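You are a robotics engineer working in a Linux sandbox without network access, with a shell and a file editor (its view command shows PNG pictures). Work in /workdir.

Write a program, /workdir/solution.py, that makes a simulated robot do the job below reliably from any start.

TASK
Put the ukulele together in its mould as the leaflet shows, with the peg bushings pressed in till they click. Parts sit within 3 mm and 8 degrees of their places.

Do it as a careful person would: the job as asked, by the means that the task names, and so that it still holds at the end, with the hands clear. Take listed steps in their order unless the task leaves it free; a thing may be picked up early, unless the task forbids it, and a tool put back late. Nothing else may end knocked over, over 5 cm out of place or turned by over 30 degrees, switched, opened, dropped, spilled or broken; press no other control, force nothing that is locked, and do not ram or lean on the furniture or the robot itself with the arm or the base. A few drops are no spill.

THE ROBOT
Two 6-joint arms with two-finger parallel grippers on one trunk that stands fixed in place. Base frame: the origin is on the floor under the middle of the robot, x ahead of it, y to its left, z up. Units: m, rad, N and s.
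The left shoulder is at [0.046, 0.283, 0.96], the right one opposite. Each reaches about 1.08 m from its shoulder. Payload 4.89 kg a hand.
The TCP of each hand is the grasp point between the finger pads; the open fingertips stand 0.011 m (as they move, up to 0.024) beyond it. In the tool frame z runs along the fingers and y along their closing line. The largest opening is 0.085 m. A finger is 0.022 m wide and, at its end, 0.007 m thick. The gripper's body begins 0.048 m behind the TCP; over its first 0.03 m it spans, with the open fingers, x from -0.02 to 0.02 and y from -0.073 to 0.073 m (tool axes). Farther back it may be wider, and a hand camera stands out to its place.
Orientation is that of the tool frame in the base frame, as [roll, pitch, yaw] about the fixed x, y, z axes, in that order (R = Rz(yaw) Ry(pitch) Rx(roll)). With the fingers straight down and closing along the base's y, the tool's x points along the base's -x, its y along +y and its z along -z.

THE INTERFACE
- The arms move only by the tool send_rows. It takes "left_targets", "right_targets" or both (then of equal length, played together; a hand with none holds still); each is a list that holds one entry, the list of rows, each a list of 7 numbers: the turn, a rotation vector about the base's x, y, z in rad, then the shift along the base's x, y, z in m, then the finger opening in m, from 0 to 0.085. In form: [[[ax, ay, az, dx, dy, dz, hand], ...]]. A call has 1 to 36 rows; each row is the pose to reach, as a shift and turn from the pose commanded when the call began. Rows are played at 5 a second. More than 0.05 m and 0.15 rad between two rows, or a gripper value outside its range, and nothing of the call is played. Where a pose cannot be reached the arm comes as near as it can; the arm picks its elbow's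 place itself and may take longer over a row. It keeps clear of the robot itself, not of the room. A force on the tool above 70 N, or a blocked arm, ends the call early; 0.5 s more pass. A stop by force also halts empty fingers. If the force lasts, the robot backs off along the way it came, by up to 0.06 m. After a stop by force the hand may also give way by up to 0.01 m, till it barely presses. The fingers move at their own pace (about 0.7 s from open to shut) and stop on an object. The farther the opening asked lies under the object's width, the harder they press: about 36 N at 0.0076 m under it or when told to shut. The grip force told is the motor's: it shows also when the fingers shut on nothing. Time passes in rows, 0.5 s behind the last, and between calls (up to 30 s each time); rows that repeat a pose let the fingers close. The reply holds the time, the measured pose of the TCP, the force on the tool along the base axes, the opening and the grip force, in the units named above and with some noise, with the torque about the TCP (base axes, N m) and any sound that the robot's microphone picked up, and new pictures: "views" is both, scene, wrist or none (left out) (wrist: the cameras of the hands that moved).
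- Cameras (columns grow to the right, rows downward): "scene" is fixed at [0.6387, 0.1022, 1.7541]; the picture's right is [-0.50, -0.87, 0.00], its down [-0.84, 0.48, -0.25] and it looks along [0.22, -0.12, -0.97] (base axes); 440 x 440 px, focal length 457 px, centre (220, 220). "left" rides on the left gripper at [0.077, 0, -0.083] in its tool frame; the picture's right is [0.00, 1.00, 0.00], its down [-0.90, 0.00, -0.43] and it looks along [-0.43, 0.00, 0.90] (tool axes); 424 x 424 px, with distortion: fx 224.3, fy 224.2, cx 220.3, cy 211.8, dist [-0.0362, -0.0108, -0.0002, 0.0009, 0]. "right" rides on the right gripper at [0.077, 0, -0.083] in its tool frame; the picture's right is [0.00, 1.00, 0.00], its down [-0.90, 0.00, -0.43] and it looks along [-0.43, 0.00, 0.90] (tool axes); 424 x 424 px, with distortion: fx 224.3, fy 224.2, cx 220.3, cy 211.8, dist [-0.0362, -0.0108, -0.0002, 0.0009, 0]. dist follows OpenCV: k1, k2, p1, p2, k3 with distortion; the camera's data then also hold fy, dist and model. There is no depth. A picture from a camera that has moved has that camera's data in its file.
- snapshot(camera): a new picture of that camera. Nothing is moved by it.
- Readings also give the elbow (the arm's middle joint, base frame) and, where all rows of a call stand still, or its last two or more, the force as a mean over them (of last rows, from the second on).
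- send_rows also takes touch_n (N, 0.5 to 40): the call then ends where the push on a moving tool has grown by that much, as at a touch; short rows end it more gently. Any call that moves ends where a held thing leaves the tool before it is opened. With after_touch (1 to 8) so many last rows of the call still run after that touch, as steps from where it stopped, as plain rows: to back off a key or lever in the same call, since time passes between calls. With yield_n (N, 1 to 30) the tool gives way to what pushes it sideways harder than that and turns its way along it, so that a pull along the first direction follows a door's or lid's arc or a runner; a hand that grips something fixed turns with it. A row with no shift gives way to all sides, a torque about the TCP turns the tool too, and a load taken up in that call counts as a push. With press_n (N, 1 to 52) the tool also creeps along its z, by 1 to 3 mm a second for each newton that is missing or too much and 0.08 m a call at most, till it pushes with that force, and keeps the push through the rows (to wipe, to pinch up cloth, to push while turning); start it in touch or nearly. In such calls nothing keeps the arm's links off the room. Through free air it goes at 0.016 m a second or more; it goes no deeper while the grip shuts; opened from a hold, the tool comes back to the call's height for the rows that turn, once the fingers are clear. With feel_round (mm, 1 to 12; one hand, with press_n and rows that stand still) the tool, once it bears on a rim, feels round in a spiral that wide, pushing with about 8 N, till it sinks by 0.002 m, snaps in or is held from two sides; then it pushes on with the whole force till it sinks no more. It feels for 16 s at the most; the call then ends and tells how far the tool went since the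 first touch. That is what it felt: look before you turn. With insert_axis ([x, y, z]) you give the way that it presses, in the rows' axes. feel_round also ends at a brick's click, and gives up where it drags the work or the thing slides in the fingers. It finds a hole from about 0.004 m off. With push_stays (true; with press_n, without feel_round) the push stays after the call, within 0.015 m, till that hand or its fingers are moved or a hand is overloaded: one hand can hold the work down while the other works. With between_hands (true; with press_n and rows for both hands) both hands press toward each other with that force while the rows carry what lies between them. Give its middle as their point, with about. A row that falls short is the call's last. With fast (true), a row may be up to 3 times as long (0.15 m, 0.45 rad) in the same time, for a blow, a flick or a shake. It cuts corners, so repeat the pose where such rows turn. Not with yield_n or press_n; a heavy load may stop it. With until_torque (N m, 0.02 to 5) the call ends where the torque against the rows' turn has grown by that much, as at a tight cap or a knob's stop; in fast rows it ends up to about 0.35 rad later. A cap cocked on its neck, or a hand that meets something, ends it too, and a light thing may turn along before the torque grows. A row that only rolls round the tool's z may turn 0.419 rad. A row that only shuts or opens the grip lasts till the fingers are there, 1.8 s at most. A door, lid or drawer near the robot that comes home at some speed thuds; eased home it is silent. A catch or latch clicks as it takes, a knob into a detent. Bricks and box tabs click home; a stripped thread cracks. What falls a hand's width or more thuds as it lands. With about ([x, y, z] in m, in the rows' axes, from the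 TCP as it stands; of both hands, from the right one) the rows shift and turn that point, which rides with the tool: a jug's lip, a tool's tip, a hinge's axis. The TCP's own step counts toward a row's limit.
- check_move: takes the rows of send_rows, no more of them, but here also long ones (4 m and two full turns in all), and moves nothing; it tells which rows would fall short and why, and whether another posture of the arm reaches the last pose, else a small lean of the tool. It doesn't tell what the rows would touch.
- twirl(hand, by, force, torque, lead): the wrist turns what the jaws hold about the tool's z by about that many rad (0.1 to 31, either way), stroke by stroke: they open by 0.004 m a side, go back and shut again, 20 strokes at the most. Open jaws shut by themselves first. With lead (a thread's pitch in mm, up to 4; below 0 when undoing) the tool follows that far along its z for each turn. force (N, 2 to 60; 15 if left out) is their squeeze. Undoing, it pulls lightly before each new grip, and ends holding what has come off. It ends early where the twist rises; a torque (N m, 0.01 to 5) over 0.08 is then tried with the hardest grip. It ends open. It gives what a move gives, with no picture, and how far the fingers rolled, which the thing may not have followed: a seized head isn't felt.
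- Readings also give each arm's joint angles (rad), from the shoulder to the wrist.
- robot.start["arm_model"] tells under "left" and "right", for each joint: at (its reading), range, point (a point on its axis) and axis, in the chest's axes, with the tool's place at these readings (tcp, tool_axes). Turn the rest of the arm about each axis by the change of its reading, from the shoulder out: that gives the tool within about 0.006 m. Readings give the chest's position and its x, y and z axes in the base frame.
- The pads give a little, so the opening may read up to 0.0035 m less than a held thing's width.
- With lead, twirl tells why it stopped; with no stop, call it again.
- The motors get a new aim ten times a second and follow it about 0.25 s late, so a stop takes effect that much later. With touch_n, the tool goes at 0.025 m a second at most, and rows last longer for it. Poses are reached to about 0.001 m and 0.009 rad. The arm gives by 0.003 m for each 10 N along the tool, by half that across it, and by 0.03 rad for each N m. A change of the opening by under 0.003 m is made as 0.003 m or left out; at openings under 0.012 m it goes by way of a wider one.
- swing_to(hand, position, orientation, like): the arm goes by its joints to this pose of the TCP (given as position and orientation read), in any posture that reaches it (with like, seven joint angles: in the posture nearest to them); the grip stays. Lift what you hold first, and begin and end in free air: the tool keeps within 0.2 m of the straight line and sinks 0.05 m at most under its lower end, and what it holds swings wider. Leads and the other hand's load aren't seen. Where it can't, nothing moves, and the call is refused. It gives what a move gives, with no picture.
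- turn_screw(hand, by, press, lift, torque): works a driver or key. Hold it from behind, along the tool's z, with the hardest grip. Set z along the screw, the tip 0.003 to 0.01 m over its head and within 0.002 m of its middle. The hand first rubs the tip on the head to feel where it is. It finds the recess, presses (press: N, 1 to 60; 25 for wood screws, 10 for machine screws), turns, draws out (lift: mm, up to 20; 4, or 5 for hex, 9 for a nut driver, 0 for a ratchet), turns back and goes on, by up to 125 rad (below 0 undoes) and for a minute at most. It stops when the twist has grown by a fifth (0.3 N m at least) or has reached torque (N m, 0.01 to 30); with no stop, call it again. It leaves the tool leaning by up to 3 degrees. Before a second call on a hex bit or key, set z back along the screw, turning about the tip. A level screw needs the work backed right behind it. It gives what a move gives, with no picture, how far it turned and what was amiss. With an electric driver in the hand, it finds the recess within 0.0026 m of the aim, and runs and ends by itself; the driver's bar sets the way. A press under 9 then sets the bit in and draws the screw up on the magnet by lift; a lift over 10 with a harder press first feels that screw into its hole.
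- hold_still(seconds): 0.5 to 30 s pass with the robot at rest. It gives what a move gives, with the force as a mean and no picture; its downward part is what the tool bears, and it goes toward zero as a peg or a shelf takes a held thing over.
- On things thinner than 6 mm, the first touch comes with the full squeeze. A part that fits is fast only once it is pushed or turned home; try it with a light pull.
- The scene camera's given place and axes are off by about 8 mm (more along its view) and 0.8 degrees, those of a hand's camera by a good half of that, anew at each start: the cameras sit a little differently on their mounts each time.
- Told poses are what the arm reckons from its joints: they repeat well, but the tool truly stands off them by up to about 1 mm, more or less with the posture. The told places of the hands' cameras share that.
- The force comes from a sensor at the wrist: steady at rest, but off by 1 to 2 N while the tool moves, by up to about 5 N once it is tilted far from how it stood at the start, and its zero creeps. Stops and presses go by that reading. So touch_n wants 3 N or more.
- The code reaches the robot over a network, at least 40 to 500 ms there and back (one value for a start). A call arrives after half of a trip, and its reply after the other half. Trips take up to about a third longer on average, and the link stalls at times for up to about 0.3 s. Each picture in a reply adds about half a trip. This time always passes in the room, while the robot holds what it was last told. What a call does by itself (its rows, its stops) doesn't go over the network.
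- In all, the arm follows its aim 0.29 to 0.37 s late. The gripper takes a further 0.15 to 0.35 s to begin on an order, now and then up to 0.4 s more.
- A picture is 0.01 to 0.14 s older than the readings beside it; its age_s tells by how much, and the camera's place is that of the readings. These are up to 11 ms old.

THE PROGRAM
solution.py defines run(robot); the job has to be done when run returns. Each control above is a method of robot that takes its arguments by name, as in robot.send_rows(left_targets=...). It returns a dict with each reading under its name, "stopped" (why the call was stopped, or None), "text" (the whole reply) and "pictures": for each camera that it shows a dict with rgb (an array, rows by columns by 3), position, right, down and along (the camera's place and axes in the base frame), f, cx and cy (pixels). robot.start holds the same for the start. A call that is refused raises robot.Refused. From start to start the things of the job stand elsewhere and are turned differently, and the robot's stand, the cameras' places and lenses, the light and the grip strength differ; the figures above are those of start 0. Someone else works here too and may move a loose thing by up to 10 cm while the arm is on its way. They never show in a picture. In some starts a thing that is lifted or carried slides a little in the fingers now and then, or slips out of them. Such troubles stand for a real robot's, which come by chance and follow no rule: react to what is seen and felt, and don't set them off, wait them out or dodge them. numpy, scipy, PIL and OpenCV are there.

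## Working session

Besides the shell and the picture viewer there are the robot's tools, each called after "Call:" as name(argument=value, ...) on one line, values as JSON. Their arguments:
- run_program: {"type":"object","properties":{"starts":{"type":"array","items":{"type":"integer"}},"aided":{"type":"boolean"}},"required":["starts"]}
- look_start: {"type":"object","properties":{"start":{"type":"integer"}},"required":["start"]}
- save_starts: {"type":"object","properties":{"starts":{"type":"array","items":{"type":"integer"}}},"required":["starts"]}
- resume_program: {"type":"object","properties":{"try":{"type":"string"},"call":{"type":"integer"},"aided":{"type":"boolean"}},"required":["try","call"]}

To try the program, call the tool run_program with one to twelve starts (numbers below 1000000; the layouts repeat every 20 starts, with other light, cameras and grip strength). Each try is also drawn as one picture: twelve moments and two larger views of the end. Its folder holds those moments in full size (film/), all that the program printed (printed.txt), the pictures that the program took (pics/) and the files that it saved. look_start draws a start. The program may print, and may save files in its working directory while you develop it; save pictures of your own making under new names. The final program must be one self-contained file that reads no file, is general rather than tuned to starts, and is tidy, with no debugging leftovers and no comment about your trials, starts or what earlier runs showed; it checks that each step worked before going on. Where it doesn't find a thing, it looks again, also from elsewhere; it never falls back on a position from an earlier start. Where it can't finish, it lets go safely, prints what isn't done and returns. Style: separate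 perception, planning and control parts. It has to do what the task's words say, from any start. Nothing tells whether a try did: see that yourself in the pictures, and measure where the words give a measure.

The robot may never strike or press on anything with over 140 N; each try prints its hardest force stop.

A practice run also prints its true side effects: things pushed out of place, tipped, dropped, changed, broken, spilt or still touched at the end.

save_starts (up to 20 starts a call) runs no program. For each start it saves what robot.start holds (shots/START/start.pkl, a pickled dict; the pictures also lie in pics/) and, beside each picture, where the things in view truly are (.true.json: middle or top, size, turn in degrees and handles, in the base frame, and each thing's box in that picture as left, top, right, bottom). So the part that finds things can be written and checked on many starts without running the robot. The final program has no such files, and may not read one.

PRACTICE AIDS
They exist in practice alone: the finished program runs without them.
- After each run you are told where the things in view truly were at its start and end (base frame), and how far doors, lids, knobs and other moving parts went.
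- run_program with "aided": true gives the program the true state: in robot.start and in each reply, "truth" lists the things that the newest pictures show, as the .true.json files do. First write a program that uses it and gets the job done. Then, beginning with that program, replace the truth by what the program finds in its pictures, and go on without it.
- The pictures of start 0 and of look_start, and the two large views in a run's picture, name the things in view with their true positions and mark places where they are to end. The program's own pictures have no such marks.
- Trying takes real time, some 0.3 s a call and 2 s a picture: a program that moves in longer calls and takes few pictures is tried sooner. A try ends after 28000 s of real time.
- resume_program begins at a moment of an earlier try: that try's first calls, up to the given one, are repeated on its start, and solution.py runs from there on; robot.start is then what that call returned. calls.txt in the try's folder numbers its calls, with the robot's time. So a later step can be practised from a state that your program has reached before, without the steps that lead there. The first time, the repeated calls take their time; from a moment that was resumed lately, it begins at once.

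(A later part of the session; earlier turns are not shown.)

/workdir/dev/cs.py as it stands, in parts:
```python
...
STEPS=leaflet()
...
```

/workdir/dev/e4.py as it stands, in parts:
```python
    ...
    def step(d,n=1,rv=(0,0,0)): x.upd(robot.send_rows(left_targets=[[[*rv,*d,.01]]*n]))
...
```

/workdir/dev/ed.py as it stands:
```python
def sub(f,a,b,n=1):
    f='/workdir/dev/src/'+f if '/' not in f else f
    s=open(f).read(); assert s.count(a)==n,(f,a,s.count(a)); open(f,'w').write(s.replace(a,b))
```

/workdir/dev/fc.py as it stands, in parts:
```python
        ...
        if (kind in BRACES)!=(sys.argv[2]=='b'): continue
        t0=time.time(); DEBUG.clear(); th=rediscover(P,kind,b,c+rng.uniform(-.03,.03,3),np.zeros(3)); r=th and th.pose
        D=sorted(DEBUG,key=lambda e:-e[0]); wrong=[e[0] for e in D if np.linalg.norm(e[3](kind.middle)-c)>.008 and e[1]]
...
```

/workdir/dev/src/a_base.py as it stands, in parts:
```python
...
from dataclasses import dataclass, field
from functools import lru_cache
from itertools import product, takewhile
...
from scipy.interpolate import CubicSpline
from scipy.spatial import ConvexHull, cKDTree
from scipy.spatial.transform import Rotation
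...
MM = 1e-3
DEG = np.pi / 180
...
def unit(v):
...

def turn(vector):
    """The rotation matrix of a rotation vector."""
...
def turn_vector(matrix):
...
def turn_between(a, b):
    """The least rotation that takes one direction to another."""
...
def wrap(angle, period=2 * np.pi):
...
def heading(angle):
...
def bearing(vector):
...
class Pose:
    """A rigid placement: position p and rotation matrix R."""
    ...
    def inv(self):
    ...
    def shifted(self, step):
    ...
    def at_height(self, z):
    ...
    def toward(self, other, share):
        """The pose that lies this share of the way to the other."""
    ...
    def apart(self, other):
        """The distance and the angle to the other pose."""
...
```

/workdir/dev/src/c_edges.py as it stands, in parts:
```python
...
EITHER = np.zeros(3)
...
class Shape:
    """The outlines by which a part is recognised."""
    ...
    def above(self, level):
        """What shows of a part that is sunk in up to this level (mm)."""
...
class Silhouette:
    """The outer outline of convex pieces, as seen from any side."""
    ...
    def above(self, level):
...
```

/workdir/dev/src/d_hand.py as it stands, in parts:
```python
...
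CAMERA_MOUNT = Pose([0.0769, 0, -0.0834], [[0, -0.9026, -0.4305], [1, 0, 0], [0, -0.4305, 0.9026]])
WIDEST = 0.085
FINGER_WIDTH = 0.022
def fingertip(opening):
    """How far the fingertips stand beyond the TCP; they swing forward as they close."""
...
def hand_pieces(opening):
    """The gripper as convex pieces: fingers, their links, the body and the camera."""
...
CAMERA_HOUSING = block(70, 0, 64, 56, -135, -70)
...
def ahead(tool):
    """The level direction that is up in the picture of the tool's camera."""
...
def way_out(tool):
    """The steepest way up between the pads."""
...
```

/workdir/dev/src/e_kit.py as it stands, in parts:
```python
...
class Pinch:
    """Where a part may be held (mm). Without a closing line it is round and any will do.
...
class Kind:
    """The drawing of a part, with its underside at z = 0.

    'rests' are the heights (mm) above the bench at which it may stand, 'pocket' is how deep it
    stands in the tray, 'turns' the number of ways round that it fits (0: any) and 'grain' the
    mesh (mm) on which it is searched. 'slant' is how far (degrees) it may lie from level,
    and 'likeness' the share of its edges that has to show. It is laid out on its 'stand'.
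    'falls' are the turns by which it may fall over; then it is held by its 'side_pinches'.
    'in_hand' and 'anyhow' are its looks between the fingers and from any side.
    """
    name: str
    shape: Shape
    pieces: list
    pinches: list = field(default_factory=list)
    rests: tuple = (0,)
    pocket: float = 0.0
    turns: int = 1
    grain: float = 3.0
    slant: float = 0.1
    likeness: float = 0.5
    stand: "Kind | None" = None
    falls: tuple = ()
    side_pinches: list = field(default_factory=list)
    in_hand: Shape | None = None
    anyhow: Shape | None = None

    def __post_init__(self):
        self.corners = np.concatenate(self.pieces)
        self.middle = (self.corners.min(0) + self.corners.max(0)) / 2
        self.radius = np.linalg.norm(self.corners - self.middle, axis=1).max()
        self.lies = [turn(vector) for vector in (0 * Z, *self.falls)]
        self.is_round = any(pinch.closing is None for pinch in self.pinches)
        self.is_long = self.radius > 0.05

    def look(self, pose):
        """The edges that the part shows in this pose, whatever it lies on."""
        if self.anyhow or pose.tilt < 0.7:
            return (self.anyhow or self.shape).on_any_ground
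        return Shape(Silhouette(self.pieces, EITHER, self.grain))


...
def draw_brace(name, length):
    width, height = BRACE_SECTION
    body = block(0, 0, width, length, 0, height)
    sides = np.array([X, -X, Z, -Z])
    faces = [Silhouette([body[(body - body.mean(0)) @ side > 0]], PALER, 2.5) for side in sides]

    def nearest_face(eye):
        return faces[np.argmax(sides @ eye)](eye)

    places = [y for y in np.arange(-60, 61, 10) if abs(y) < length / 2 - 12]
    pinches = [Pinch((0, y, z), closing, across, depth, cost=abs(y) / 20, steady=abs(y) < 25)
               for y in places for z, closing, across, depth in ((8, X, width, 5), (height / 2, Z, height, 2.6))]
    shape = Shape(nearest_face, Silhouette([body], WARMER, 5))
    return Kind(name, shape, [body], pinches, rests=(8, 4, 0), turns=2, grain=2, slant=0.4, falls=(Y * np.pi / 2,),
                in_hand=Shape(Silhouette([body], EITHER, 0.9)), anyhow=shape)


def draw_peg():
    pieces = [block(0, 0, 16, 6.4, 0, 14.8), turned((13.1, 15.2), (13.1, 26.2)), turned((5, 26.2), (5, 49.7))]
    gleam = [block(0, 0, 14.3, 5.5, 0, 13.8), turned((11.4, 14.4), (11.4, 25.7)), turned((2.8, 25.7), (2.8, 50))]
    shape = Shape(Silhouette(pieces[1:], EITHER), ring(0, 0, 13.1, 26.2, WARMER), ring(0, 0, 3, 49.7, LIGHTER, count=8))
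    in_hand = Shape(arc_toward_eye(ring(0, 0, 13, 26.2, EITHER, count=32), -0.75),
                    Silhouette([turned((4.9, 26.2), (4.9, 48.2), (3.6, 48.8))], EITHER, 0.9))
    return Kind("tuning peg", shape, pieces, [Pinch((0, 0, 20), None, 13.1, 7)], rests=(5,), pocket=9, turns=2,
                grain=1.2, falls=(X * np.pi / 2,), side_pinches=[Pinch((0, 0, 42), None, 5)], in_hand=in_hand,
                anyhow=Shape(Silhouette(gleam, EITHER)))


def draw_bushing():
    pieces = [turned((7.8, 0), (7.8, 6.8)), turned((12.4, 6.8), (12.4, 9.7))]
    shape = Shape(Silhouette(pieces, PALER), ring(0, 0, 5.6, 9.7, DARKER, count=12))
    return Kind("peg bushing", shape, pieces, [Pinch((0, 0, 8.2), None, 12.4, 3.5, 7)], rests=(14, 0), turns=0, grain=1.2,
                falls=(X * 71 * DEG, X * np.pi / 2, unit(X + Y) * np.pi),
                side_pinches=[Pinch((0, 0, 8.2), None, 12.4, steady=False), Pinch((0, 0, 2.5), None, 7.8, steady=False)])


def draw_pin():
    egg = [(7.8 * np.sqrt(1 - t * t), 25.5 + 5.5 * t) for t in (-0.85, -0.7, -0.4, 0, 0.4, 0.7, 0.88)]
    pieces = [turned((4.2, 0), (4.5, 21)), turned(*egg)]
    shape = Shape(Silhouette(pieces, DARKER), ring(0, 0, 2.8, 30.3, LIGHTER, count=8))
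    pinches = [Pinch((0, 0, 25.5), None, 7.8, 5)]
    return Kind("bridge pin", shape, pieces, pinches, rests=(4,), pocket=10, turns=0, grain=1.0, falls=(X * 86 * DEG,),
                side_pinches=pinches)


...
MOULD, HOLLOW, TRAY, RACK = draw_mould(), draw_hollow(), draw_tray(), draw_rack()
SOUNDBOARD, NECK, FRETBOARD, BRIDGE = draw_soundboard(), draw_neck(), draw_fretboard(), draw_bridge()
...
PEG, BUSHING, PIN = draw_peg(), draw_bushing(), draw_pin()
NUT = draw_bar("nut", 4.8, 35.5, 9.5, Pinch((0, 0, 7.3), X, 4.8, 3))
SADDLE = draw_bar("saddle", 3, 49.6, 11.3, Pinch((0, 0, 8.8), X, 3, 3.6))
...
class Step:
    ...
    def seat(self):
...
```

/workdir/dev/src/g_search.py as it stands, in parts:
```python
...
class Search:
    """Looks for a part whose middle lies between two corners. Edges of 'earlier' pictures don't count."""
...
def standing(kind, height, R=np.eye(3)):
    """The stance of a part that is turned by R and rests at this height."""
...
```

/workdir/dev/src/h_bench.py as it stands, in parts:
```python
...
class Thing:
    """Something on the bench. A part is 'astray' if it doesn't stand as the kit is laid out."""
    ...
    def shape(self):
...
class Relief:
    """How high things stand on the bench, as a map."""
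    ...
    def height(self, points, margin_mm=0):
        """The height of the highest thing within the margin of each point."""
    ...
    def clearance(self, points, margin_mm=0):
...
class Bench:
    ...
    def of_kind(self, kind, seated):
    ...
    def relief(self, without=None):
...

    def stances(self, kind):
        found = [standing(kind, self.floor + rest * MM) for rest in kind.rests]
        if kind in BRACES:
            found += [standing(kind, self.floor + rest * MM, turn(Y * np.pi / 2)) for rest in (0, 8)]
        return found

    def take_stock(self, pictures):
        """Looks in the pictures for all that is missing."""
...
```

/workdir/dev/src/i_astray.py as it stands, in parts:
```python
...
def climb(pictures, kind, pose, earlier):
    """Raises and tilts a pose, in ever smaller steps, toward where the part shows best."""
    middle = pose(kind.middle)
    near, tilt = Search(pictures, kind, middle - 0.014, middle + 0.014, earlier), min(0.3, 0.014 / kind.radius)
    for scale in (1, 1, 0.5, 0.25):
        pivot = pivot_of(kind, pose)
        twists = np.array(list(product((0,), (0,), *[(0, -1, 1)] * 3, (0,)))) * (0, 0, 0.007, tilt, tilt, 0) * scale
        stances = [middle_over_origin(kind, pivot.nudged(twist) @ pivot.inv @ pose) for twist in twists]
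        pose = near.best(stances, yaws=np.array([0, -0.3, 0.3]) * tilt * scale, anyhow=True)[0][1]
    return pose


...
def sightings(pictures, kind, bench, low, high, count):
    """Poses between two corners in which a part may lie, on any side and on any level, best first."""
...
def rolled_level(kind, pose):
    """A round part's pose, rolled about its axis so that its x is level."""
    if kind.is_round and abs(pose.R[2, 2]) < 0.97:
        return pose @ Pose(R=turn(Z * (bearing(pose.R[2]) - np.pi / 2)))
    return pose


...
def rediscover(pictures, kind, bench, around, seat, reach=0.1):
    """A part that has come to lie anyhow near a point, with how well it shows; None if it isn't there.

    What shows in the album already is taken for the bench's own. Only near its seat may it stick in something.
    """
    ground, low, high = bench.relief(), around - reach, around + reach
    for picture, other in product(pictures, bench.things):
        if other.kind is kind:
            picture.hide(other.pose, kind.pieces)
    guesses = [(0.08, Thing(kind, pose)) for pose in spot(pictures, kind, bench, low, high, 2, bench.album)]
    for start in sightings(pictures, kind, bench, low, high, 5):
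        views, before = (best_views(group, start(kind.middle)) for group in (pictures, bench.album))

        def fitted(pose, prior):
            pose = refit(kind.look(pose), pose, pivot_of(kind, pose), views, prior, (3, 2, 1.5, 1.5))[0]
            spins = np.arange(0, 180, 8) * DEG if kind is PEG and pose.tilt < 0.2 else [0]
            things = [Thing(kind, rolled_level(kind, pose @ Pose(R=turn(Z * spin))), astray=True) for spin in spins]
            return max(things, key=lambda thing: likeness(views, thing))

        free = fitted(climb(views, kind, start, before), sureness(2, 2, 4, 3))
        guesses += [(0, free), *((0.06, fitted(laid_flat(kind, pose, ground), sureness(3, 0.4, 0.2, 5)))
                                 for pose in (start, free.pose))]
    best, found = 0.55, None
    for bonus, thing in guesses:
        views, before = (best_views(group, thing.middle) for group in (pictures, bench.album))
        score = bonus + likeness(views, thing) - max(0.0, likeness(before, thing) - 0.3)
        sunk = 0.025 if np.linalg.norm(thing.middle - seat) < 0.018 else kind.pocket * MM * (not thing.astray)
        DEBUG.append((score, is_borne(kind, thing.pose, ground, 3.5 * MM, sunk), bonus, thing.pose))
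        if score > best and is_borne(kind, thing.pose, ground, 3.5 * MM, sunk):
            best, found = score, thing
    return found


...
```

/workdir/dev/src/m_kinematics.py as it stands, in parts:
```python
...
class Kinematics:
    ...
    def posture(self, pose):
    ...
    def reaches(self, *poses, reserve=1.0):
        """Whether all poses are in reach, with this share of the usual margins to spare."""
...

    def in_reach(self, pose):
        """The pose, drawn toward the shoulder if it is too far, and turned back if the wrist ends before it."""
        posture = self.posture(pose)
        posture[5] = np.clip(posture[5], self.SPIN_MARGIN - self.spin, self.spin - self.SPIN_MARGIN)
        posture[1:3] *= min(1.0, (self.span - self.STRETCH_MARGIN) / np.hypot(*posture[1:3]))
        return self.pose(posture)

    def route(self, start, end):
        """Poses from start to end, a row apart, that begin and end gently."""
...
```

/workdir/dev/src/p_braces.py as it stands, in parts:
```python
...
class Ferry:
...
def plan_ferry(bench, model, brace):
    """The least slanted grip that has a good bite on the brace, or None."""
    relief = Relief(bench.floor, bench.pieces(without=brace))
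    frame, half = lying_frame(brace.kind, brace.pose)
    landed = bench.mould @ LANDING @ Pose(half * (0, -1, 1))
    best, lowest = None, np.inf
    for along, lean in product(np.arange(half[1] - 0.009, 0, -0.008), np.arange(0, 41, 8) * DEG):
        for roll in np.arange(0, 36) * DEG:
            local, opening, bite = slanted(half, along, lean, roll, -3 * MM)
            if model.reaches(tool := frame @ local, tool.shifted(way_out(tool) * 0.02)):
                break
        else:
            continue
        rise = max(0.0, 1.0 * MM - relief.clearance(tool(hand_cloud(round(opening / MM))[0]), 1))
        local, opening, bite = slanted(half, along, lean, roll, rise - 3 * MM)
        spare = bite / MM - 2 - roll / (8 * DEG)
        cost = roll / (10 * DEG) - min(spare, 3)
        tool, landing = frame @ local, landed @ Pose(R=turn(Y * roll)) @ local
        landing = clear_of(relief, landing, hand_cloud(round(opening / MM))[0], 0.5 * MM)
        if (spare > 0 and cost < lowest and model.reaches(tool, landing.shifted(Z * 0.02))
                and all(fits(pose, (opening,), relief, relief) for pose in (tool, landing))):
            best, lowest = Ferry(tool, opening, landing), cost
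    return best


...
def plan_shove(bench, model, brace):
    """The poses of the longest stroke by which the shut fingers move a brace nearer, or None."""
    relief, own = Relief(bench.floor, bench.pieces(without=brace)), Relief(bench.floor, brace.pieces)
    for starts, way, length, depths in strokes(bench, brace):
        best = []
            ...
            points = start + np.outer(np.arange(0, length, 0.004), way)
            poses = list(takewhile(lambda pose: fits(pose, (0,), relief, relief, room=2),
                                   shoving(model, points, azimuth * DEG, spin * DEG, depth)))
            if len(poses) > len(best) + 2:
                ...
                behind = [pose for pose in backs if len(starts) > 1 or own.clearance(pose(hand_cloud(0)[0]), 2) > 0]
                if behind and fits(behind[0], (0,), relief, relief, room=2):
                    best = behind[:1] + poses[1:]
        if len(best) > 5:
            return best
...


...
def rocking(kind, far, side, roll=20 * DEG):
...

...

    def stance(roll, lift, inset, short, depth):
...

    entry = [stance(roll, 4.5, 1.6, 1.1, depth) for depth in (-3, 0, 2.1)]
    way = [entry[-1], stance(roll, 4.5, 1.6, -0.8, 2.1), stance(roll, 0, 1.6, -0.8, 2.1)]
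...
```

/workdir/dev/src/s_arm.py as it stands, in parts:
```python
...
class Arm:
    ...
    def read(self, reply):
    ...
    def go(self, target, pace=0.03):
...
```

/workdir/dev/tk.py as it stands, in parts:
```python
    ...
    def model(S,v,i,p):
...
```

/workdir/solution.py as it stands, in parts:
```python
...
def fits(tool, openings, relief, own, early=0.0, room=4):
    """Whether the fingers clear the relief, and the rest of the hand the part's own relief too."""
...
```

View /workdir/v/as.png

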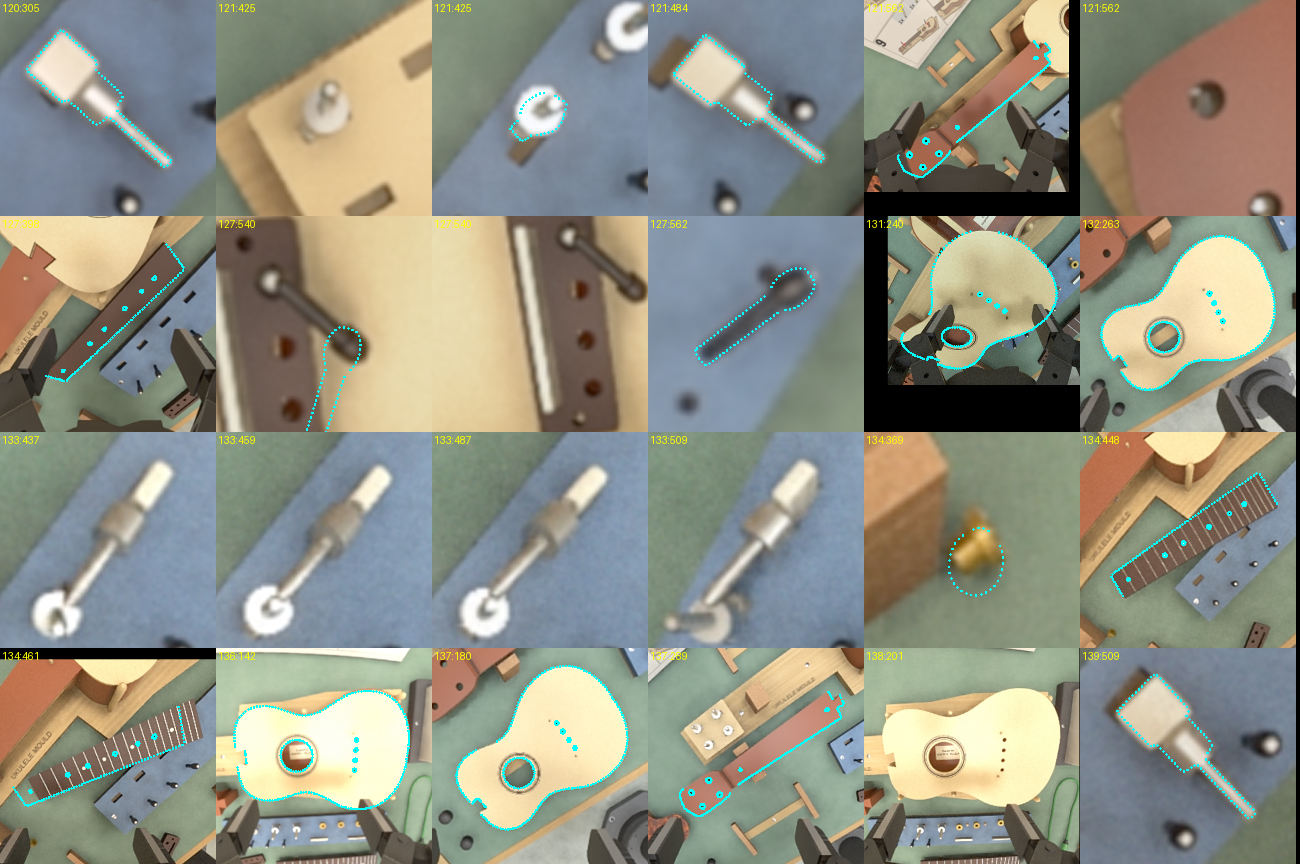

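```bash
cd /workdir/dev; pkill -f fc.py; python - <<'E'
from ed import sub
sub('e_kit.py','''grain=1.2, falls=(X * np.pi / 2,), side_pinches=[Pinch((0, 0, 42), None, 5)], in_hand=in_hand,
                anyhow=Shape(Silhouette(gleam, EITHER)))''','''grain=1.2, falls=(X * np.pi / 2, Y * np.pi / 2), in_hand=in_hand, anyhow=Shape(Silhouette(gleam, EITHER)),
                side_pinches=[Pinch((0, 0, 42), X, 5), Pinch((0, 0, 42), Y, 5, steady=False)])''')
sub('e_kit.py','''side_pinches=[Pinch((0, 0, 8.2), None, 12.4, steady=False), Pinch((0, 0, 2.5), None, 7.8, steady=False)])''','''side_pinches=[Pinch((0, 0, 8.2), X, 12.4, steady=False), Pinch((0, 0, 2.5), X, 7.8, steady=False)])''')
sub('e_kit.py','''    pinches = [Pinch((0, 0, 25.5), None, 7.8, 5)]
    return Kind("bridge pin", shape, pieces, pinches, rests=(4,), pocket=10, turns=0, grain=1.0, falls=(X * 86 * DEG,),
                side_pinches=pinches)''','''    return Kind("bridge pin", shape, pieces, [Pinch((0, 0, 25.5), None, 7.8, 5)], rests=(4,), pocket=10, turns=0, grain=1.0,
                falls=(X * 86 * DEG,), side_pinches=[Pinch((0, 0, 25.5), X, 7.8)])''')
sub('i_astray.py','''    near, tilt = Search(pictures, kind, middle - 0.014, middle + 0.014, earlier), min(0.3, 0.014 / kind.radius)''','''    reach, tilt = 0.012 + kind.radius / 5, min(0.3, 0.014 / kind.radius)
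    near = Search(pictures, kind, middle - reach, middle + reach, earlier)''')
sub('i_astray.py','''    """A round part's pose, rolled about its axis so that its x is level."""
    if kind.is_round and abs(pose.R[2, 2]) < 0.97:
        return pose @ Pose(R=turn(Z * (bearing(pose.R[2]) - np.pi / 2)))''','''    """A round part's pose, rolled about its axis so that its x is level, or a peg's y if that is nearer."""
    if kind.is_round and abs(pose.R[2, 2]) < 0.97:
        return pose @ Pose(R=turn(Z * wrap(bearing(pose.R[2]) - np.pi / 2, np.pi / 2 if kind.turns else 2 * np.pi)))''')
sub('i_astray.py','''    """A part that has come to lie anyhow near a point, with how well it shows; None if it isn't there.
''','''    """The likeliest place of a part that has come to lie anyhow near a point, as (score, thing).
''')
sub('i_astray.py','''    for start in sightings(pictures, kind, bench, low, high, 5):
''','''    starts = sightings(pictures, kind, bench, low, high, 5)
    for start in starts + [seat] * bool(np.all(np.abs(seat(kind.middle) - around) < reach)):
''')
sub('i_astray.py','''    best, found = 0.55, None
''','''    best, found = 0.0, None
''')
sub('i_astray.py','np.linalg.norm(thing.middle - seat) < 0.018','np.linalg.norm(thing.middle - seat(kind.middle)) < 0.018')
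sub('i_astray.py','''    return found

''','''    return best, found

''')
s=open('fc.py').read()
s=s.replace("th=rediscover(P,kind,b,c+rng.uniform(-.03,.03,3),np.zeros(3))","st=[x for x in STEPS if x.kind is kind][0]; sc,th=rediscover(P,kind,b,c+rng.uniform(-.03,.03,3),b.mould@st.seat if st.host is MOULD else Pose())")
s=s.replace("        t0=time.time()","        if len(sys.argv)>3 and n not in sys.argv[3:]: continue\n        t0=time.time()")
open('fc.py','w').write(s)
E
(timeout 500 python fc.py '039_*' s 133:437 133:487 134:461 138:201 127:540 121:425 > /tmp/fs.txt 2>&1 &)
cat > src/n_relief.py <<'E'


def cloud(pieces, pitch):
    """Points all over convex pieces, about a pitch apart."""
    found = []
    for piece in pieces:
        faces = piece[ConvexHull(piece, qhull_options="QJ").simplices]
        count = int(np.ptp(piece, axis=0).max() / pitch) + 2
        shares = np.array([(i, j, count - i - j) for i in range(count + 1) for j in range(count + 1 - i)]) / count
        points = np.r_[piece, (shares @ faces).reshape(-1, 3)]
        found.append(points[np.unique(np.floor(points / pitch), axis=0, return_index=True)[1]])
        found.append(piece)
    return np.concatenate(found)


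@lru_cache(maxsize=None)
def hand_cloud(opening_mm):
    """Points on the two fingers, and on the rest of the hand."""
    pieces = hand_pieces(opening_mm * MM)
    return cloud(pieces[:4], 2 * MM), cloud(pieces[4:] + [CAMERA_HOUSING], 8 * MM)


@lru_cache(maxsize=None)
def part_cloud(kind):
    return cloud(kind.pieces, max(kind.radius / 15, 2 * MM))


def straight(start, end, pace):
    """Poses along a straight line, at most a pace apart."""
    distance, angle = start.apart(end)
    count = int(max(distance / pace, angle / 0.12)) + 1
    return [start.toward(end, k / count) for k in range(1, count + 1)]


def paced(poses, pace):
    """Evenly spread poses along the way through the given ones, at most a pace apart."""
    steps = np.array([a.apart(b) for a, b in zip(poses, poses[1:])]) / (pace, 0.1)
    marks = np.r_[0, np.cumsum(steps.max(1) + 1e-6)]
    places = np.interp(np.linspace(0, marks[-1], int(marks[-1]) + 2)[1:-1], marks, np.arange(len(poses)))
    return [poses[int(place)].toward(poses[int(place) + 1], place % 1) for place in places] + poses[-1:]


def clear_of(relief, pose, points, margin):
    """The pose, raised if need be so that the points are the margin above everything."""
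    return pose.shifted(Z * max(0.0, margin - relief.clearance(pose(points), 4)))


def high_route(model, relief, start, end, points):
    """A quick route that rises enough for the points, given in the tool frame, to pass well over everything."""
    def raised(pose, level):
        return model.in_reach(pose.shifted(Z * max(0.0, level - pose(points)[:, 2].min())))

    for level in relief.heights.min() + np.arange(0.0, 0.26, 0.025):
        first, last = raised(start, level), raised(end, level)
        across = model.route(first, last)
        checked = [first] + across
        checked += [a.toward(b, 0.5) for a, b in zip(checked, across)]
        if all(relief.clearance(pose(points), 10) > 0.018 for pose in checked):
            break
    rise = model.route(start, first) if np.linalg.norm(first.p - start.p) > MM else []
    sink = model.route(last, end) if np.linalg.norm(last.p - end.p) > MM else []
    return rise + rise[-1:] + across + across[-1:] * bool(sink) + sink


def even_path(bench, relief, start, end):
    """The corners of a path that keeps to even ground within easy reach."""
    grid = bench.places(np.arange(-400, 300, 10), np.arange(-300, 160, 10))
    nodes = np.r_[[start, end], grid]
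    around = nodes[:, None] + np.array([heading(angle) for angle in np.arange(0, 360, 30) * DEG]) * 0.012
    u, v, _ = bench.mould.inv(nodes).T / MM
    toll = (1 + 5 * np.minimum((relief.height(nodes, 22) - relief.height(around).min(1)) / 0.03, 1.5)
            + 5 * (v > -35) + 20 * ((v < -265) | (u < -390) | (u > 250)))
    a, b = cKDTree(nodes[:, :2]).query_pairs(0.024, output_type="ndarray").T
    costs = (np.linalg.norm((nodes[a] - nodes[b])[:, :2], axis=1) + 1e-6) * (toll[a] + toll[b])
    graph = coo_matrix((costs, (a, b)), shape=(len(nodes),) * 2)
    onward, path = dijkstra(graph, directed=False, indices=1, return_predecessors=True)[1], [0]
    while path[-1] != 1:
        path.append(onward[path[-1]] if onward[path[-1]] >= 0 else 1)
    return nodes[path]


def low_route(model, relief, start, end, path, points):
    """A slow route for a load: the TCP follows the path, and the points keep just over the relief."""
    first, last = model.posture(start), model.posture(end)
    pitch = turn_vector(turn_between(end.R[2], start.R[2]))
    swing = (last - first) @ (1, 0, 0, 0, 0, -1)
    yaw = swing + wrap(Pose(R=end.R @ turn(-pitch) @ start.R.T).yaw - swing)
    marks = np.r_[0, np.cumsum(np.linalg.norm(np.diff(path[:, :2], axis=0), axis=1) + 1e-6)]
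    shares = np.linspace(0, 1, int(max(marks[-1] / 0.004, abs(yaw) / 0.04, np.linalg.norm(pitch) / 0.04)) + 2)
    poses = []
    for share in shares:
        place = [np.interp(share * marks[-1], marks, path[:, axis]) for axis in (0, 1)]
        pose = Pose(np.r_[place, start.toward(end, share).p[2]], turn(Z * yaw * share) @ start.R @ turn(pitch * share))
        poses.append(model.in_reach(pose) if 0 < share < 1 else pose)
    least = np.array([pose.p[2] + 6 * MM - relief.clearance(pose(points), 8) for pose in poses])
    least[[0, -1]] = np.maximum(least[[0, -1]], (start.p[2], end.p[2]))
    heights = np.max(least - 0.004 * np.abs(np.subtract.outer(*[np.arange(len(poses))] * 2)), axis=1)
    across = [model.in_reach(pose.at_height(height), 0.3) for pose, height in zip(poses, heights)]
    return (straight(start, across[0], 0.007) + paced(across, 0.01)
            + (straight(across[-1], end, 0.007) if heights[-1] > end.p[2] + MM else [end]))
E
python - <<'E'
from ed import sub
sub('m_kinematics.py','''    def in_reach(self, pose):''','''    def in_reach(self, pose, reserve=1.0):''')
sub('m_kinematics.py','''        posture[5] = np.clip(posture[5], self.SPIN_MARGIN - self.spin, self.spin - self.SPIN_MARGIN)
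        posture[1:3] *= min(1.0, (self.span - self.STRETCH_MARGIN) / np.hypot(*posture[1:3]))''','''        spin = self.spin - reserve * self.SPIN_MARGIN
        posture[5] = np.clip(posture[5], -spin, spin)
        posture[1:3] *= min(1.0, (self.span - reserve * self.STRETCH_MARGIN) / np.hypot(*posture[1:3]))''')
sub('a_base.py','''from scipy.spatial import C''','''from scipy.sparse import coo_matrix
from scipy.sparse.csgraph import dijkstra
from scipy.spatial import C''')
sub('h_bench.py','''    def stances(self, kind):''','''    def places(self, along, across):
        """Points on the bench at all pairs of these distances (mm) from the mould's origin."""
        return self.mould(np.array(list(product(along, across, (0,)))) * MM)

    def stances(self, kind):''')
E
sleep 100; cat /tmp/fs.txt
```

```text
121:425 tuning peg 3 tilt 6 -> [  66.5 -105.7  -36.1] 90 [(0.48, 1, 0.06), (0.48, 1, 0.06)] wrong 0.48 17s
121:425 tuning peg 3 tilt 0 -> [ 1.7  1.9 -0.8] 0 [(0.71, 1, 0.06), (0.63, 1, 0.06)] wrong 0.34 12s
127:540 bridge pin 3 tilt 127 -> [-15.6   0.7   2.8] 86 [(0.62, 1, 0.06), (0.59, 1, 0)] wrong 0.62 10s
127:540 saddle 3 tilt 10 -> [ -3.4 114.9  -2.3] 0 [(0.57, 1, 0.06), (0.54, 1, 0.06)] wrong 0.57 9s
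133:437 tuning peg 3 tilt 64 -> [80.4 75.9 39.1] 116 [(0.46, 1, 0), (0.45, 1, 0.06)] wrong 0.46 15s
133:487 tuning peg 3 tilt 65 -> [ 0.5 -1.9 -2.2] 90 [(0.71, 1, 0.06), (0.68, 1, 0.06)] wrong 0.48 12s
```

```bash
cd /workdir/dev; cat /tmp/fs.txt | tail -3; python - <<'E'
from ed import sub
sub('e_kit.py','''    'in_hand' and 'anyhow' are its looks between the fingers and from any side.''','''    'in_hand', 'bare' and 'fallen' are its looks between the fingers, out of its pocket and on its side.''')
sub('e_kit.py','''    anyhow: Shape | None = None
''','''    bare: Shape | None = None
    fallen: Shape | None = None
''')
sub('e_kit.py','''        if self.anyhow or pose.tilt < 0.7:
            return (self.anyhow or self.shape).on_any_ground
        return Shape(Silhouette(self.pieces, EITHER, self.grain))''','''        if pose.tilt < 0.7:
            return (self.bare or self.shape).on_any_ground
        return (self.fallen or Shape(Silhouette(self.pieces, EITHER, self.grain))).on_any_ground''')
sub('e_kit.py','anyhow=shape)','fallen=shape)')
sub('e_kit.py','''in_hand=in_hand, anyhow=Shape(Silhouette(gleam, EITHER)),
''','''in_hand=in_hand,
                bare=Shape(Silhouette(pieces, EITHER), *shape.outlines[1:]), fallen=Shape(Silhouette(gleam, EITHER)),
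''')
E
cat > src/o_grips.py <<'E'


RELEASE_GAP = 6 * MM
STEP_BACK = 0.022


@dataclass(eq=False)
class Grip:
    """A way to hold a part: the pinch, the tool's pose in the part's frame and a cost for a poor bite."""
    pinch: Pinch
    tool: Pose
    cost: float = 0.0

    def __post_init__(self):
        self.point, self.width = np.array(self.pinch.point) * MM, self.pinch.width * MM
        self.opening = min(self.width + self.pinch.gap * MM, WIDEST)
        self.slack = min(self.width + RELEASE_GAP, WIDEST)

    def lean(self, pose):
        return np.arccos(np.clip(-pose.R[2] @ self.tool.R[:, 2], -1, 1))

    def suits(self, pose):
        """Whether, with the part in this pose, the tool comes from above and closes about level."""
        return self.lean(pose) < 63 * DEG and abs(pose.R[2] @ self.tool.R[:, 1]) < 0.25

    @cached_property
    def awkwardness(self):
        """Low if, with the part upright, the tool stands steeply and the camera looks straight down."""
        sight = unit(self.tool(CAMERA_MOUNT.p) - self.point)
        return ((np.arccos(sight[2]) / (20 * DEG)) ** 2 + (self.lean(Pose()) / (30 * DEG)) ** 2
                + self.pinch.cost + self.cost)


@dataclass
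class Plan:
    """Which hand takes a part to the goal and how; if the other hand fetches it, with what grip and where they meet."""
    side: str
    grip: Grip
    goal: Pose
    fetch: Grip | None = None
    meeting: Pose | None = None


def other_side(side):
    return "left" if side == "right" else "right"


def closing_lines(pinch):
    if pinch.closing is None:
        return [heading(angle) for angle in np.arange(0, 360, 15) * DEG]
    return [pinch.closing, -pinch.closing]


def pinching(point, R, width, depth):
    """The tool pose that has the point well inside the pads, whose lowest corner is depth under it."""
    inset = min(depth / (abs(R[2, 0]) + abs(R[2, 2])), FINGER_WIDTH / 2)
    return Pose(point - R @ [-np.sign(R[2, 0]) * (FINGER_WIDTH / 2 - inset), 0, fingertip(width) - inset], R)


def grips_from_above(kind, pose, shallow=1.0):
    """All usual grips by which the part may be taken as it lies."""
    for pinch in kind.pinches:
        point = pose(np.array(pinch.point) * MM)
        for closing in closing_lines(pinch):
            across = pose.R @ closing
            if abs(across[2]) < (0.5 if kind.is_long else 0.2):
                down = unit(across * across[2] - Z)
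                for lean in np.arange(-46, 47, 4) * DEG:
                    along = turn(across * lean) @ down
                    R = np.c_[np.cross(across, along), across, along]
                    tool = pinching(point, R, pinch.width * MM, pinch.depth * shallow * MM)
                    yield Grip(pinch, pose.inv @ tool)


@lru_cache(maxsize=None)
def side_grips(kind):
    """The grips from all round that a part which has fallen over is turned by. The pads touch only its pinch."""
    grips = []
    for pinch in kind.side_pinches:
        point, width = np.array(pinch.point) * MM, pinch.width * MM
        for across, angle, x, inset in product(closing_lines(pinch), np.arange(0, 360, 5) * DEG,
                                               (0, 5.5, -5.5, 8.5, -8.5), (4, 2) if kind.is_round else (4, 2, 1)):
            along = turn(across * angle) @ -Z
            R = np.c_[np.cross(across, along), across, along]
            tool = Pose(point - R @ [x * MM, 0, fingertip(width) - inset * MM], R)
            body = tool.inv(part_cloud(kind))
            wide = body[np.abs(body[:, 1]) > width / 2 + 0.3 * MM]
            if not np.any((np.abs(wide[:, 0]) < FINGER_WIDTH / 2 + 0.5 * MM) & (wide[:, 2] < fingertip(width) + 0.5 * MM)):
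                grips.append(Grip(pinch, tool, 6 / inset + abs(x) / 10))
    return grips


def pinched(grip, tool):
    """The tool's pose in the part's frame once the closing pads have centred and squared the part."""
    R = tool.R
    if grip.pinch.closing is not None:
        R = turn_between(R[:, 1], grip.tool.R[:, 1]) @ R
    lever = tool.inv(grip.point) * (1, 0, 1)
    return Pose(grip.point - R @ lever, R)


def stepped_back(tool, rise, back=STEP_BACK):
    """The pose from which the camera sees what was between the fingers."""
    return tool.shifted(way_out(tool) * rise - back * ahead(tool))


def backed(tool, distance):
    return tool.shifted(-tool.R[:, 2] * distance)


def overlap(tool, openings, relief, own=None, room=4):
    """How much higher the hand has to stay to clear the relief; infinite if it meets the part's own."""
    most = -np.inf
    for opening in openings:
        fingers, rest = map(tool, hand_cloud(round(opening / MM)))
        if own and own.clearance(rest, room) < room * MM:
            return np.inf
        most = max(most, 0.4 * MM - relief.clearance(fingers, 1), room * MM - relief.clearance(rest, room))
    return most


def strain(model, tool, rise, reserve=1.0):
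    """How far the wrist is from its usual spin; infinite if this pose or the view of it is out of reach."""
    if not model.reaches(tool, tool.shifted(way_out(tool) * rise), stepped_back(tool, rise + 0.01), reserve=reserve):
        return np.inf
    return 0.4 * abs(model.posture(tool)[5] + 2.6)


def seats_of(step, host):
    """The poses that the part may take in its host."""
    turns = step.kind.turns or 24
    return [host @ step.seat @ Pose(R=turn(Z * 2 * np.pi * k / turns)) for k in range(turns)]


def free_place(bench, relief, model):
    """The most open place on the bench that is near to an arm."""
    places = bench.places(np.arange(-370, 240, 10), np.arange(-255, -100, 10))
    crowding = sum(np.minimum(relief.height(places, margin) - bench.floor, 0.04) * weight + (relief.height(places, margin) > bench.floor + MM) * toll
                   for margin, weight, toll in ((32, 0, 1.0), (50, 4, 0.05), (90, 4, 0.0)))
    return places[np.argmin(crowding + np.linalg.norm(places - model.base, axis=1))]


class Planner:
    """Chooses how a part is held, so that the hand fits both where it lies and where it goes."""

    def __init__(self, bench, models, thing, step, host):
        self.bench, self.models, self.thing, self.kind, self.step = bench, models, thing, thing.kind, step
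        self.seats = seats_of(step, host)
        self.relief = bench.relief(without=thing)
        self.own, self.own_seated = (Relief(bench.floor, Thing(self.kind, pose).pieces) for pose in (thing.pose, self.seats[0]))
        for name in ("grips", "taking", "seating", "direct", "onward"):
            setattr(self, name, lru_cache(maxsize=None)(getattr(self, name)))

    def grips(self, pose):
        """Groups of the grips that may take the part in this pose, the likelier first."""
        usual = [list(grips_from_above(self.kind, pose, shallow)) for shallow in (1.0, 0.7)]
        return usual * (self.kind in BRACES or pose.tilt < 0.6) + [[grip for grip in side_grips(self.kind) if grip.suits(pose)]]

    def taking(self, side, grip, pose):
        """The cost of taking the part in this pose. A pose that is only planned needs more reach to spare."""
        tool, is_here = pose @ grip.tool, pose is self.thing.pose
        cost = strain(self.models[side], tool, 0.045, 1 if is_here else 3)
        if cost < np.inf and overlap(tool, (grip.width, grip.opening), self.relief, self.own if is_here else None) <= 0:
            return cost
        return np.inf

    def seating(self, side, grip):
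        """The cost and the seat for the easiest way to put the part in with this grip."""
        if grip.lean(Pose()) > 61 * DEG or not grip.pinch.steady:
            return np.inf, None
        costs = [strain(self.models[side], seat @ grip.tool, self.step.entry * MM + 0.02) for seat in self.seats]
        for k in np.argsort(costs):
            if costs[k] < np.inf and overlap(self.seats[k] @ grip.tool, (grip.width, grip.slack),
                                             self.relief, self.own_seated) <= self.step.early * MM:
                return costs[k] + grip.awkwardness, self.seats[k]
        return np.inf, None

    def direct(self, pose):
        """The best plan that takes the part from this pose to its seat, or None."""
        best, lowest = None, np.inf
        for grips in self.grips(pose):
            for grip, side in product(sorted(grips, key=lambda grip: grip.awkwardness), self.models):
                if grip.pinch.steady and grip.lean(Pose()) < 61 * DEG and grip.awkwardness < lowest:
                    if (cost := self.taking(side, grip, pose)) < lowest:
                        effort, seat = self.seating(side, grip)
                        if cost + effort < lowest:
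                            best, lowest = Plan(side, grip, seat), cost + effort
            if best:
                return best
        return self.two_handed(pose) if self.kind in BRACES else None

    def two_handed(self, pose):
        """A plan in which one hand fetches the part and hands it to the other."""
        upright = list(grips_from_above(self.kind, Pose()))
        for side in ("right", "left"):
            firsts = [(cost, grip) for grip in self.grips(pose)[0] if (cost := self.taking(other_side(side), grip, pose)) < np.inf]
            seconds = [(*self.seating(side, grip), grip) for grip in upright if firsts]
            pairs = [(a + b, fetch, grip, seat) for a, fetch in firsts for b, seat, grip in seconds
                     if b < np.inf and abs(fetch.point[1] - grip.point[1]) > 0.035]
            for _, fetch, grip, seat in sorted(pairs, key=lambda pair: pair[0]):
                if hands_apart(fetch, grip) and (meeting := self.meeting(side, fetch, grip)):
                    return Plan(side, grip, seat, fetch, meeting)
        return None

    def meeting(self, side, fetch, grip):
        """A pose for the part low over the bench's front at which both hands reach it from above."""
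        left, right = (grip, fetch) if side == "left" else (fetch, grip)
        across = Y * np.sign(left.point[1] - right.point[1])
        up = -unit((fetch.tool.R[:, 2] + grip.tool.R[:, 2]) * (1, 0, 1))
        bulk = np.concatenate([part_cloud(self.kind), *(way.tool(points) for way in (fetch, grip) for points in hand_cloud(24))])
        for place, yaw in product(self.bench.places((-200, -120, -40), (-205,)), np.array([0, 15, -15, 30, -30]) * DEG):
            pose = clear_of(self.relief, Pose(place, turn(Z * yaw) @ np.array([np.cross(across, up), across, up])), bulk, 7 * MM)
            if max(strain(self.models[side], pose @ grip.tool, 0.06, 3),
                   strain(self.models[other_side(side)], pose @ fetch.tool, 0.06, 3)) < np.inf:
                return pose
        return None

    @cached_property
    def stops(self):
        """Poses in which the part may be set down on its way: on its stand, on the open bench or across a rail."""
        kind, bench = self.kind, self.bench
        if kind.stand:
            return [bench.homes[kind]] if kind in bench.homes else []
        yaws = np.array([0, 180, 90, 270, *range(30, 360, 90), *range(60, 360, 90)]) * DEG + bench.mould.yaw
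        lies = [R for R in kind.lies if R[2, 2] > -0.5 and (R[2, 2] < 0.5 or kind not in (PEG, PIN))]
        places = [free_place(bench, self.relief, model) for model in self.models.values()]
        stops = [Pose.level(place, yaw) @ standing(kind, 0, R) for R, place, yaw in product(lies, places, yaws)]
        for riser in bench.of_kind(SOUNDBOARD.stand, False) * (kind in (NUT, SADDLE)):
            rails = [Pose(riser.pose(rail.mean(0) * (1, 1, 2) - 0.02 * Y), riser.pose.R) for rail in riser.kind.pieces[:2]]
            stops += [rail @ Pose.level((0, 0, 0), yaw) @ standing(kind, 0, lies[1]) for rail in rails for yaw in (-np.pi / 2, np.pi / 2)]
        return stops

    def setting(self, side, grip, stop):
        """The cost of setting the part down at a stop. Unless it is to stand there, it may fall a little."""
        tool = stop @ grip.tool
        if not grip.suits(stop) or strain(self.models[side], tool, 0.03, 2) == np.inf:
            return np.inf
        fall = max(0.0, overlap(tool, (grip.width, grip.slack), self.relief))
        return fall / (2 * MM) if fall < (2 * MM if stop.tilt < 0.1 else 12 * MM) else np.inf

    def transfer(self, pose, stop):
        """The best plan that takes the part from this pose to a stop, or None."""
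        best, lowest = None, np.inf
        grips = [(grip.cost + grip.pinch.cost + (grip.lean(pose) ** 2 + grip.lean(stop) ** 2) / 0.3, grip)
                 for grips in self.grips(pose) for grip in grips if grip.suits(stop)]
        for (cost, grip), side in product(sorted(grips, key=lambda entry: entry[0]), self.models):
            if cost < lowest and self.taking(side, grip, pose) < np.inf:
                if (cost := cost + self.setting(side, grip, stop)) < lowest:
                    best, lowest = Plan(side, grip, stop), cost
        return best

    def onward(self, pose, stages):
        """The first move of a way to the seat by so many stops, or None."""
        if not stages:
            return self.direct(pose)
        return next((plan for stop in self.stops if stop is not pose and self.onward(stop, stages - 1)
                     and (plan := self.transfer(pose, stop))), None)

    def detour(self):
        """A plan that sets the part down in a better pose; failing that, in any other on the open bench."""
        here = self.thing.pose
        return (self.onward(here, 1) or self.onward(here, 2)
                or next(filter(None, (self.transfer(here, stop) for stop in self.stops)), None))


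def hands_apart(fetch, grip):
    """Whether two hands that hold one part stay clear of each other as they come and go."""
    giver, taker = (np.concatenate(hand_cloud(round(way.opening / MM) + 6)) for way in (fetch, grip))
    tree, taker = cKDTree(fetch.tool(giver[::7])), grip.tool(taker)
    if tree.query(taker[::7], distance_upper_bound=0.02)[0].min() < 0.016:
        return False
    return cKDTree(fetch.tool(giver)).query(taker, distance_upper_bound=0.02)[0].min() > 0.016
E
python - <<'E'
from ed import sub
sub('a_base.py','import lru_cache','import cached_property, lru_cache')
sub('p_braces.py','all(fits(pose, (opening,), relief, relief) for pose in (tool, landing))','all(overlap(pose, (opening,), relief) <= 0 for pose in (tool, landing))')
sub('p_braces.py','lambda pose: fits(pose, (0,), relief, relief, room=2),','lambda pose: overlap(pose, (0,), relief, room=2) <= 0,')
sub('p_braces.py','fits(behind[0], (0,), relief, relief, room=2)','overlap(behind[0], (0,), relief, room=2) <= 0')
sub('p_braces.py','Relief(bench.floor, bench.pieces(without=brace))','bench.relief(without=brace)',2)
s=open('src/p_braces.py').read()
a=s.index('    entry = [stance')
s=s[:a]+'''    deep = 4.2
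    entry = [stance(roll, 11, 1.6, 1.3, depth) for depth in (-3, deep)]
    way = [entry[-1], stance(roll, 11, 1.6, -1.1, deep), stance(roll, 2, 1.6, -1.1, deep)]
    way += [stance(angle, 2 * angle / roll, deep * np.tan(angle) - 1.5, -1.1, deep) for angle in np.linspace(roll, 0, 8)]
    way += [stance(0, 0, -0.2, -0.2, deep)]
    return entry, paced(way, 1.2 * MM)
'''
open('src/p_braces.py','w').write(s)
E
cat /tmp/fs.txt | tail -3
```

```text
133:487 tuning peg 3 tilt 65 -> [ 0.5 -1.9 -2.2] 90 [(0.71, 1, 0.06), (0.68, 1, 0.06)] wrong 0.48 12s
134:461 fretboard 3 tilt 6 -> [-0.9  0.3 -0.2] 6 [(1.0, 1, 0), (1.0, 1, 0)] wrong 0.66 13s
138:201 soundboard 3 tilt 4 -> [-0.2  0.9 -2.1] 4 [(0.99, 1, 0), (0.99, 1, 0)] wrong 0.35 12s
133:487 tuning peg 3 tilt 65 -> [ 0.5 -1.9 -2.2] 90 [(0.71, 1, 0.06), (0.68, 1, 0.06)] wrong 0.48 12s
134:461 fretboard 3 tilt 6 -> [-0.9  0.3 -0.2] 6 [(1.0, 1, 0), (1.0, 1, 0)] wrong 0.66 13s
138:201 soundboard 3 tilt 4 -> [-0.2  0.9 -2.1] 4 [(0.99, 1, 0), (0.99, 1, 0)] wrong 0.35 12s
```

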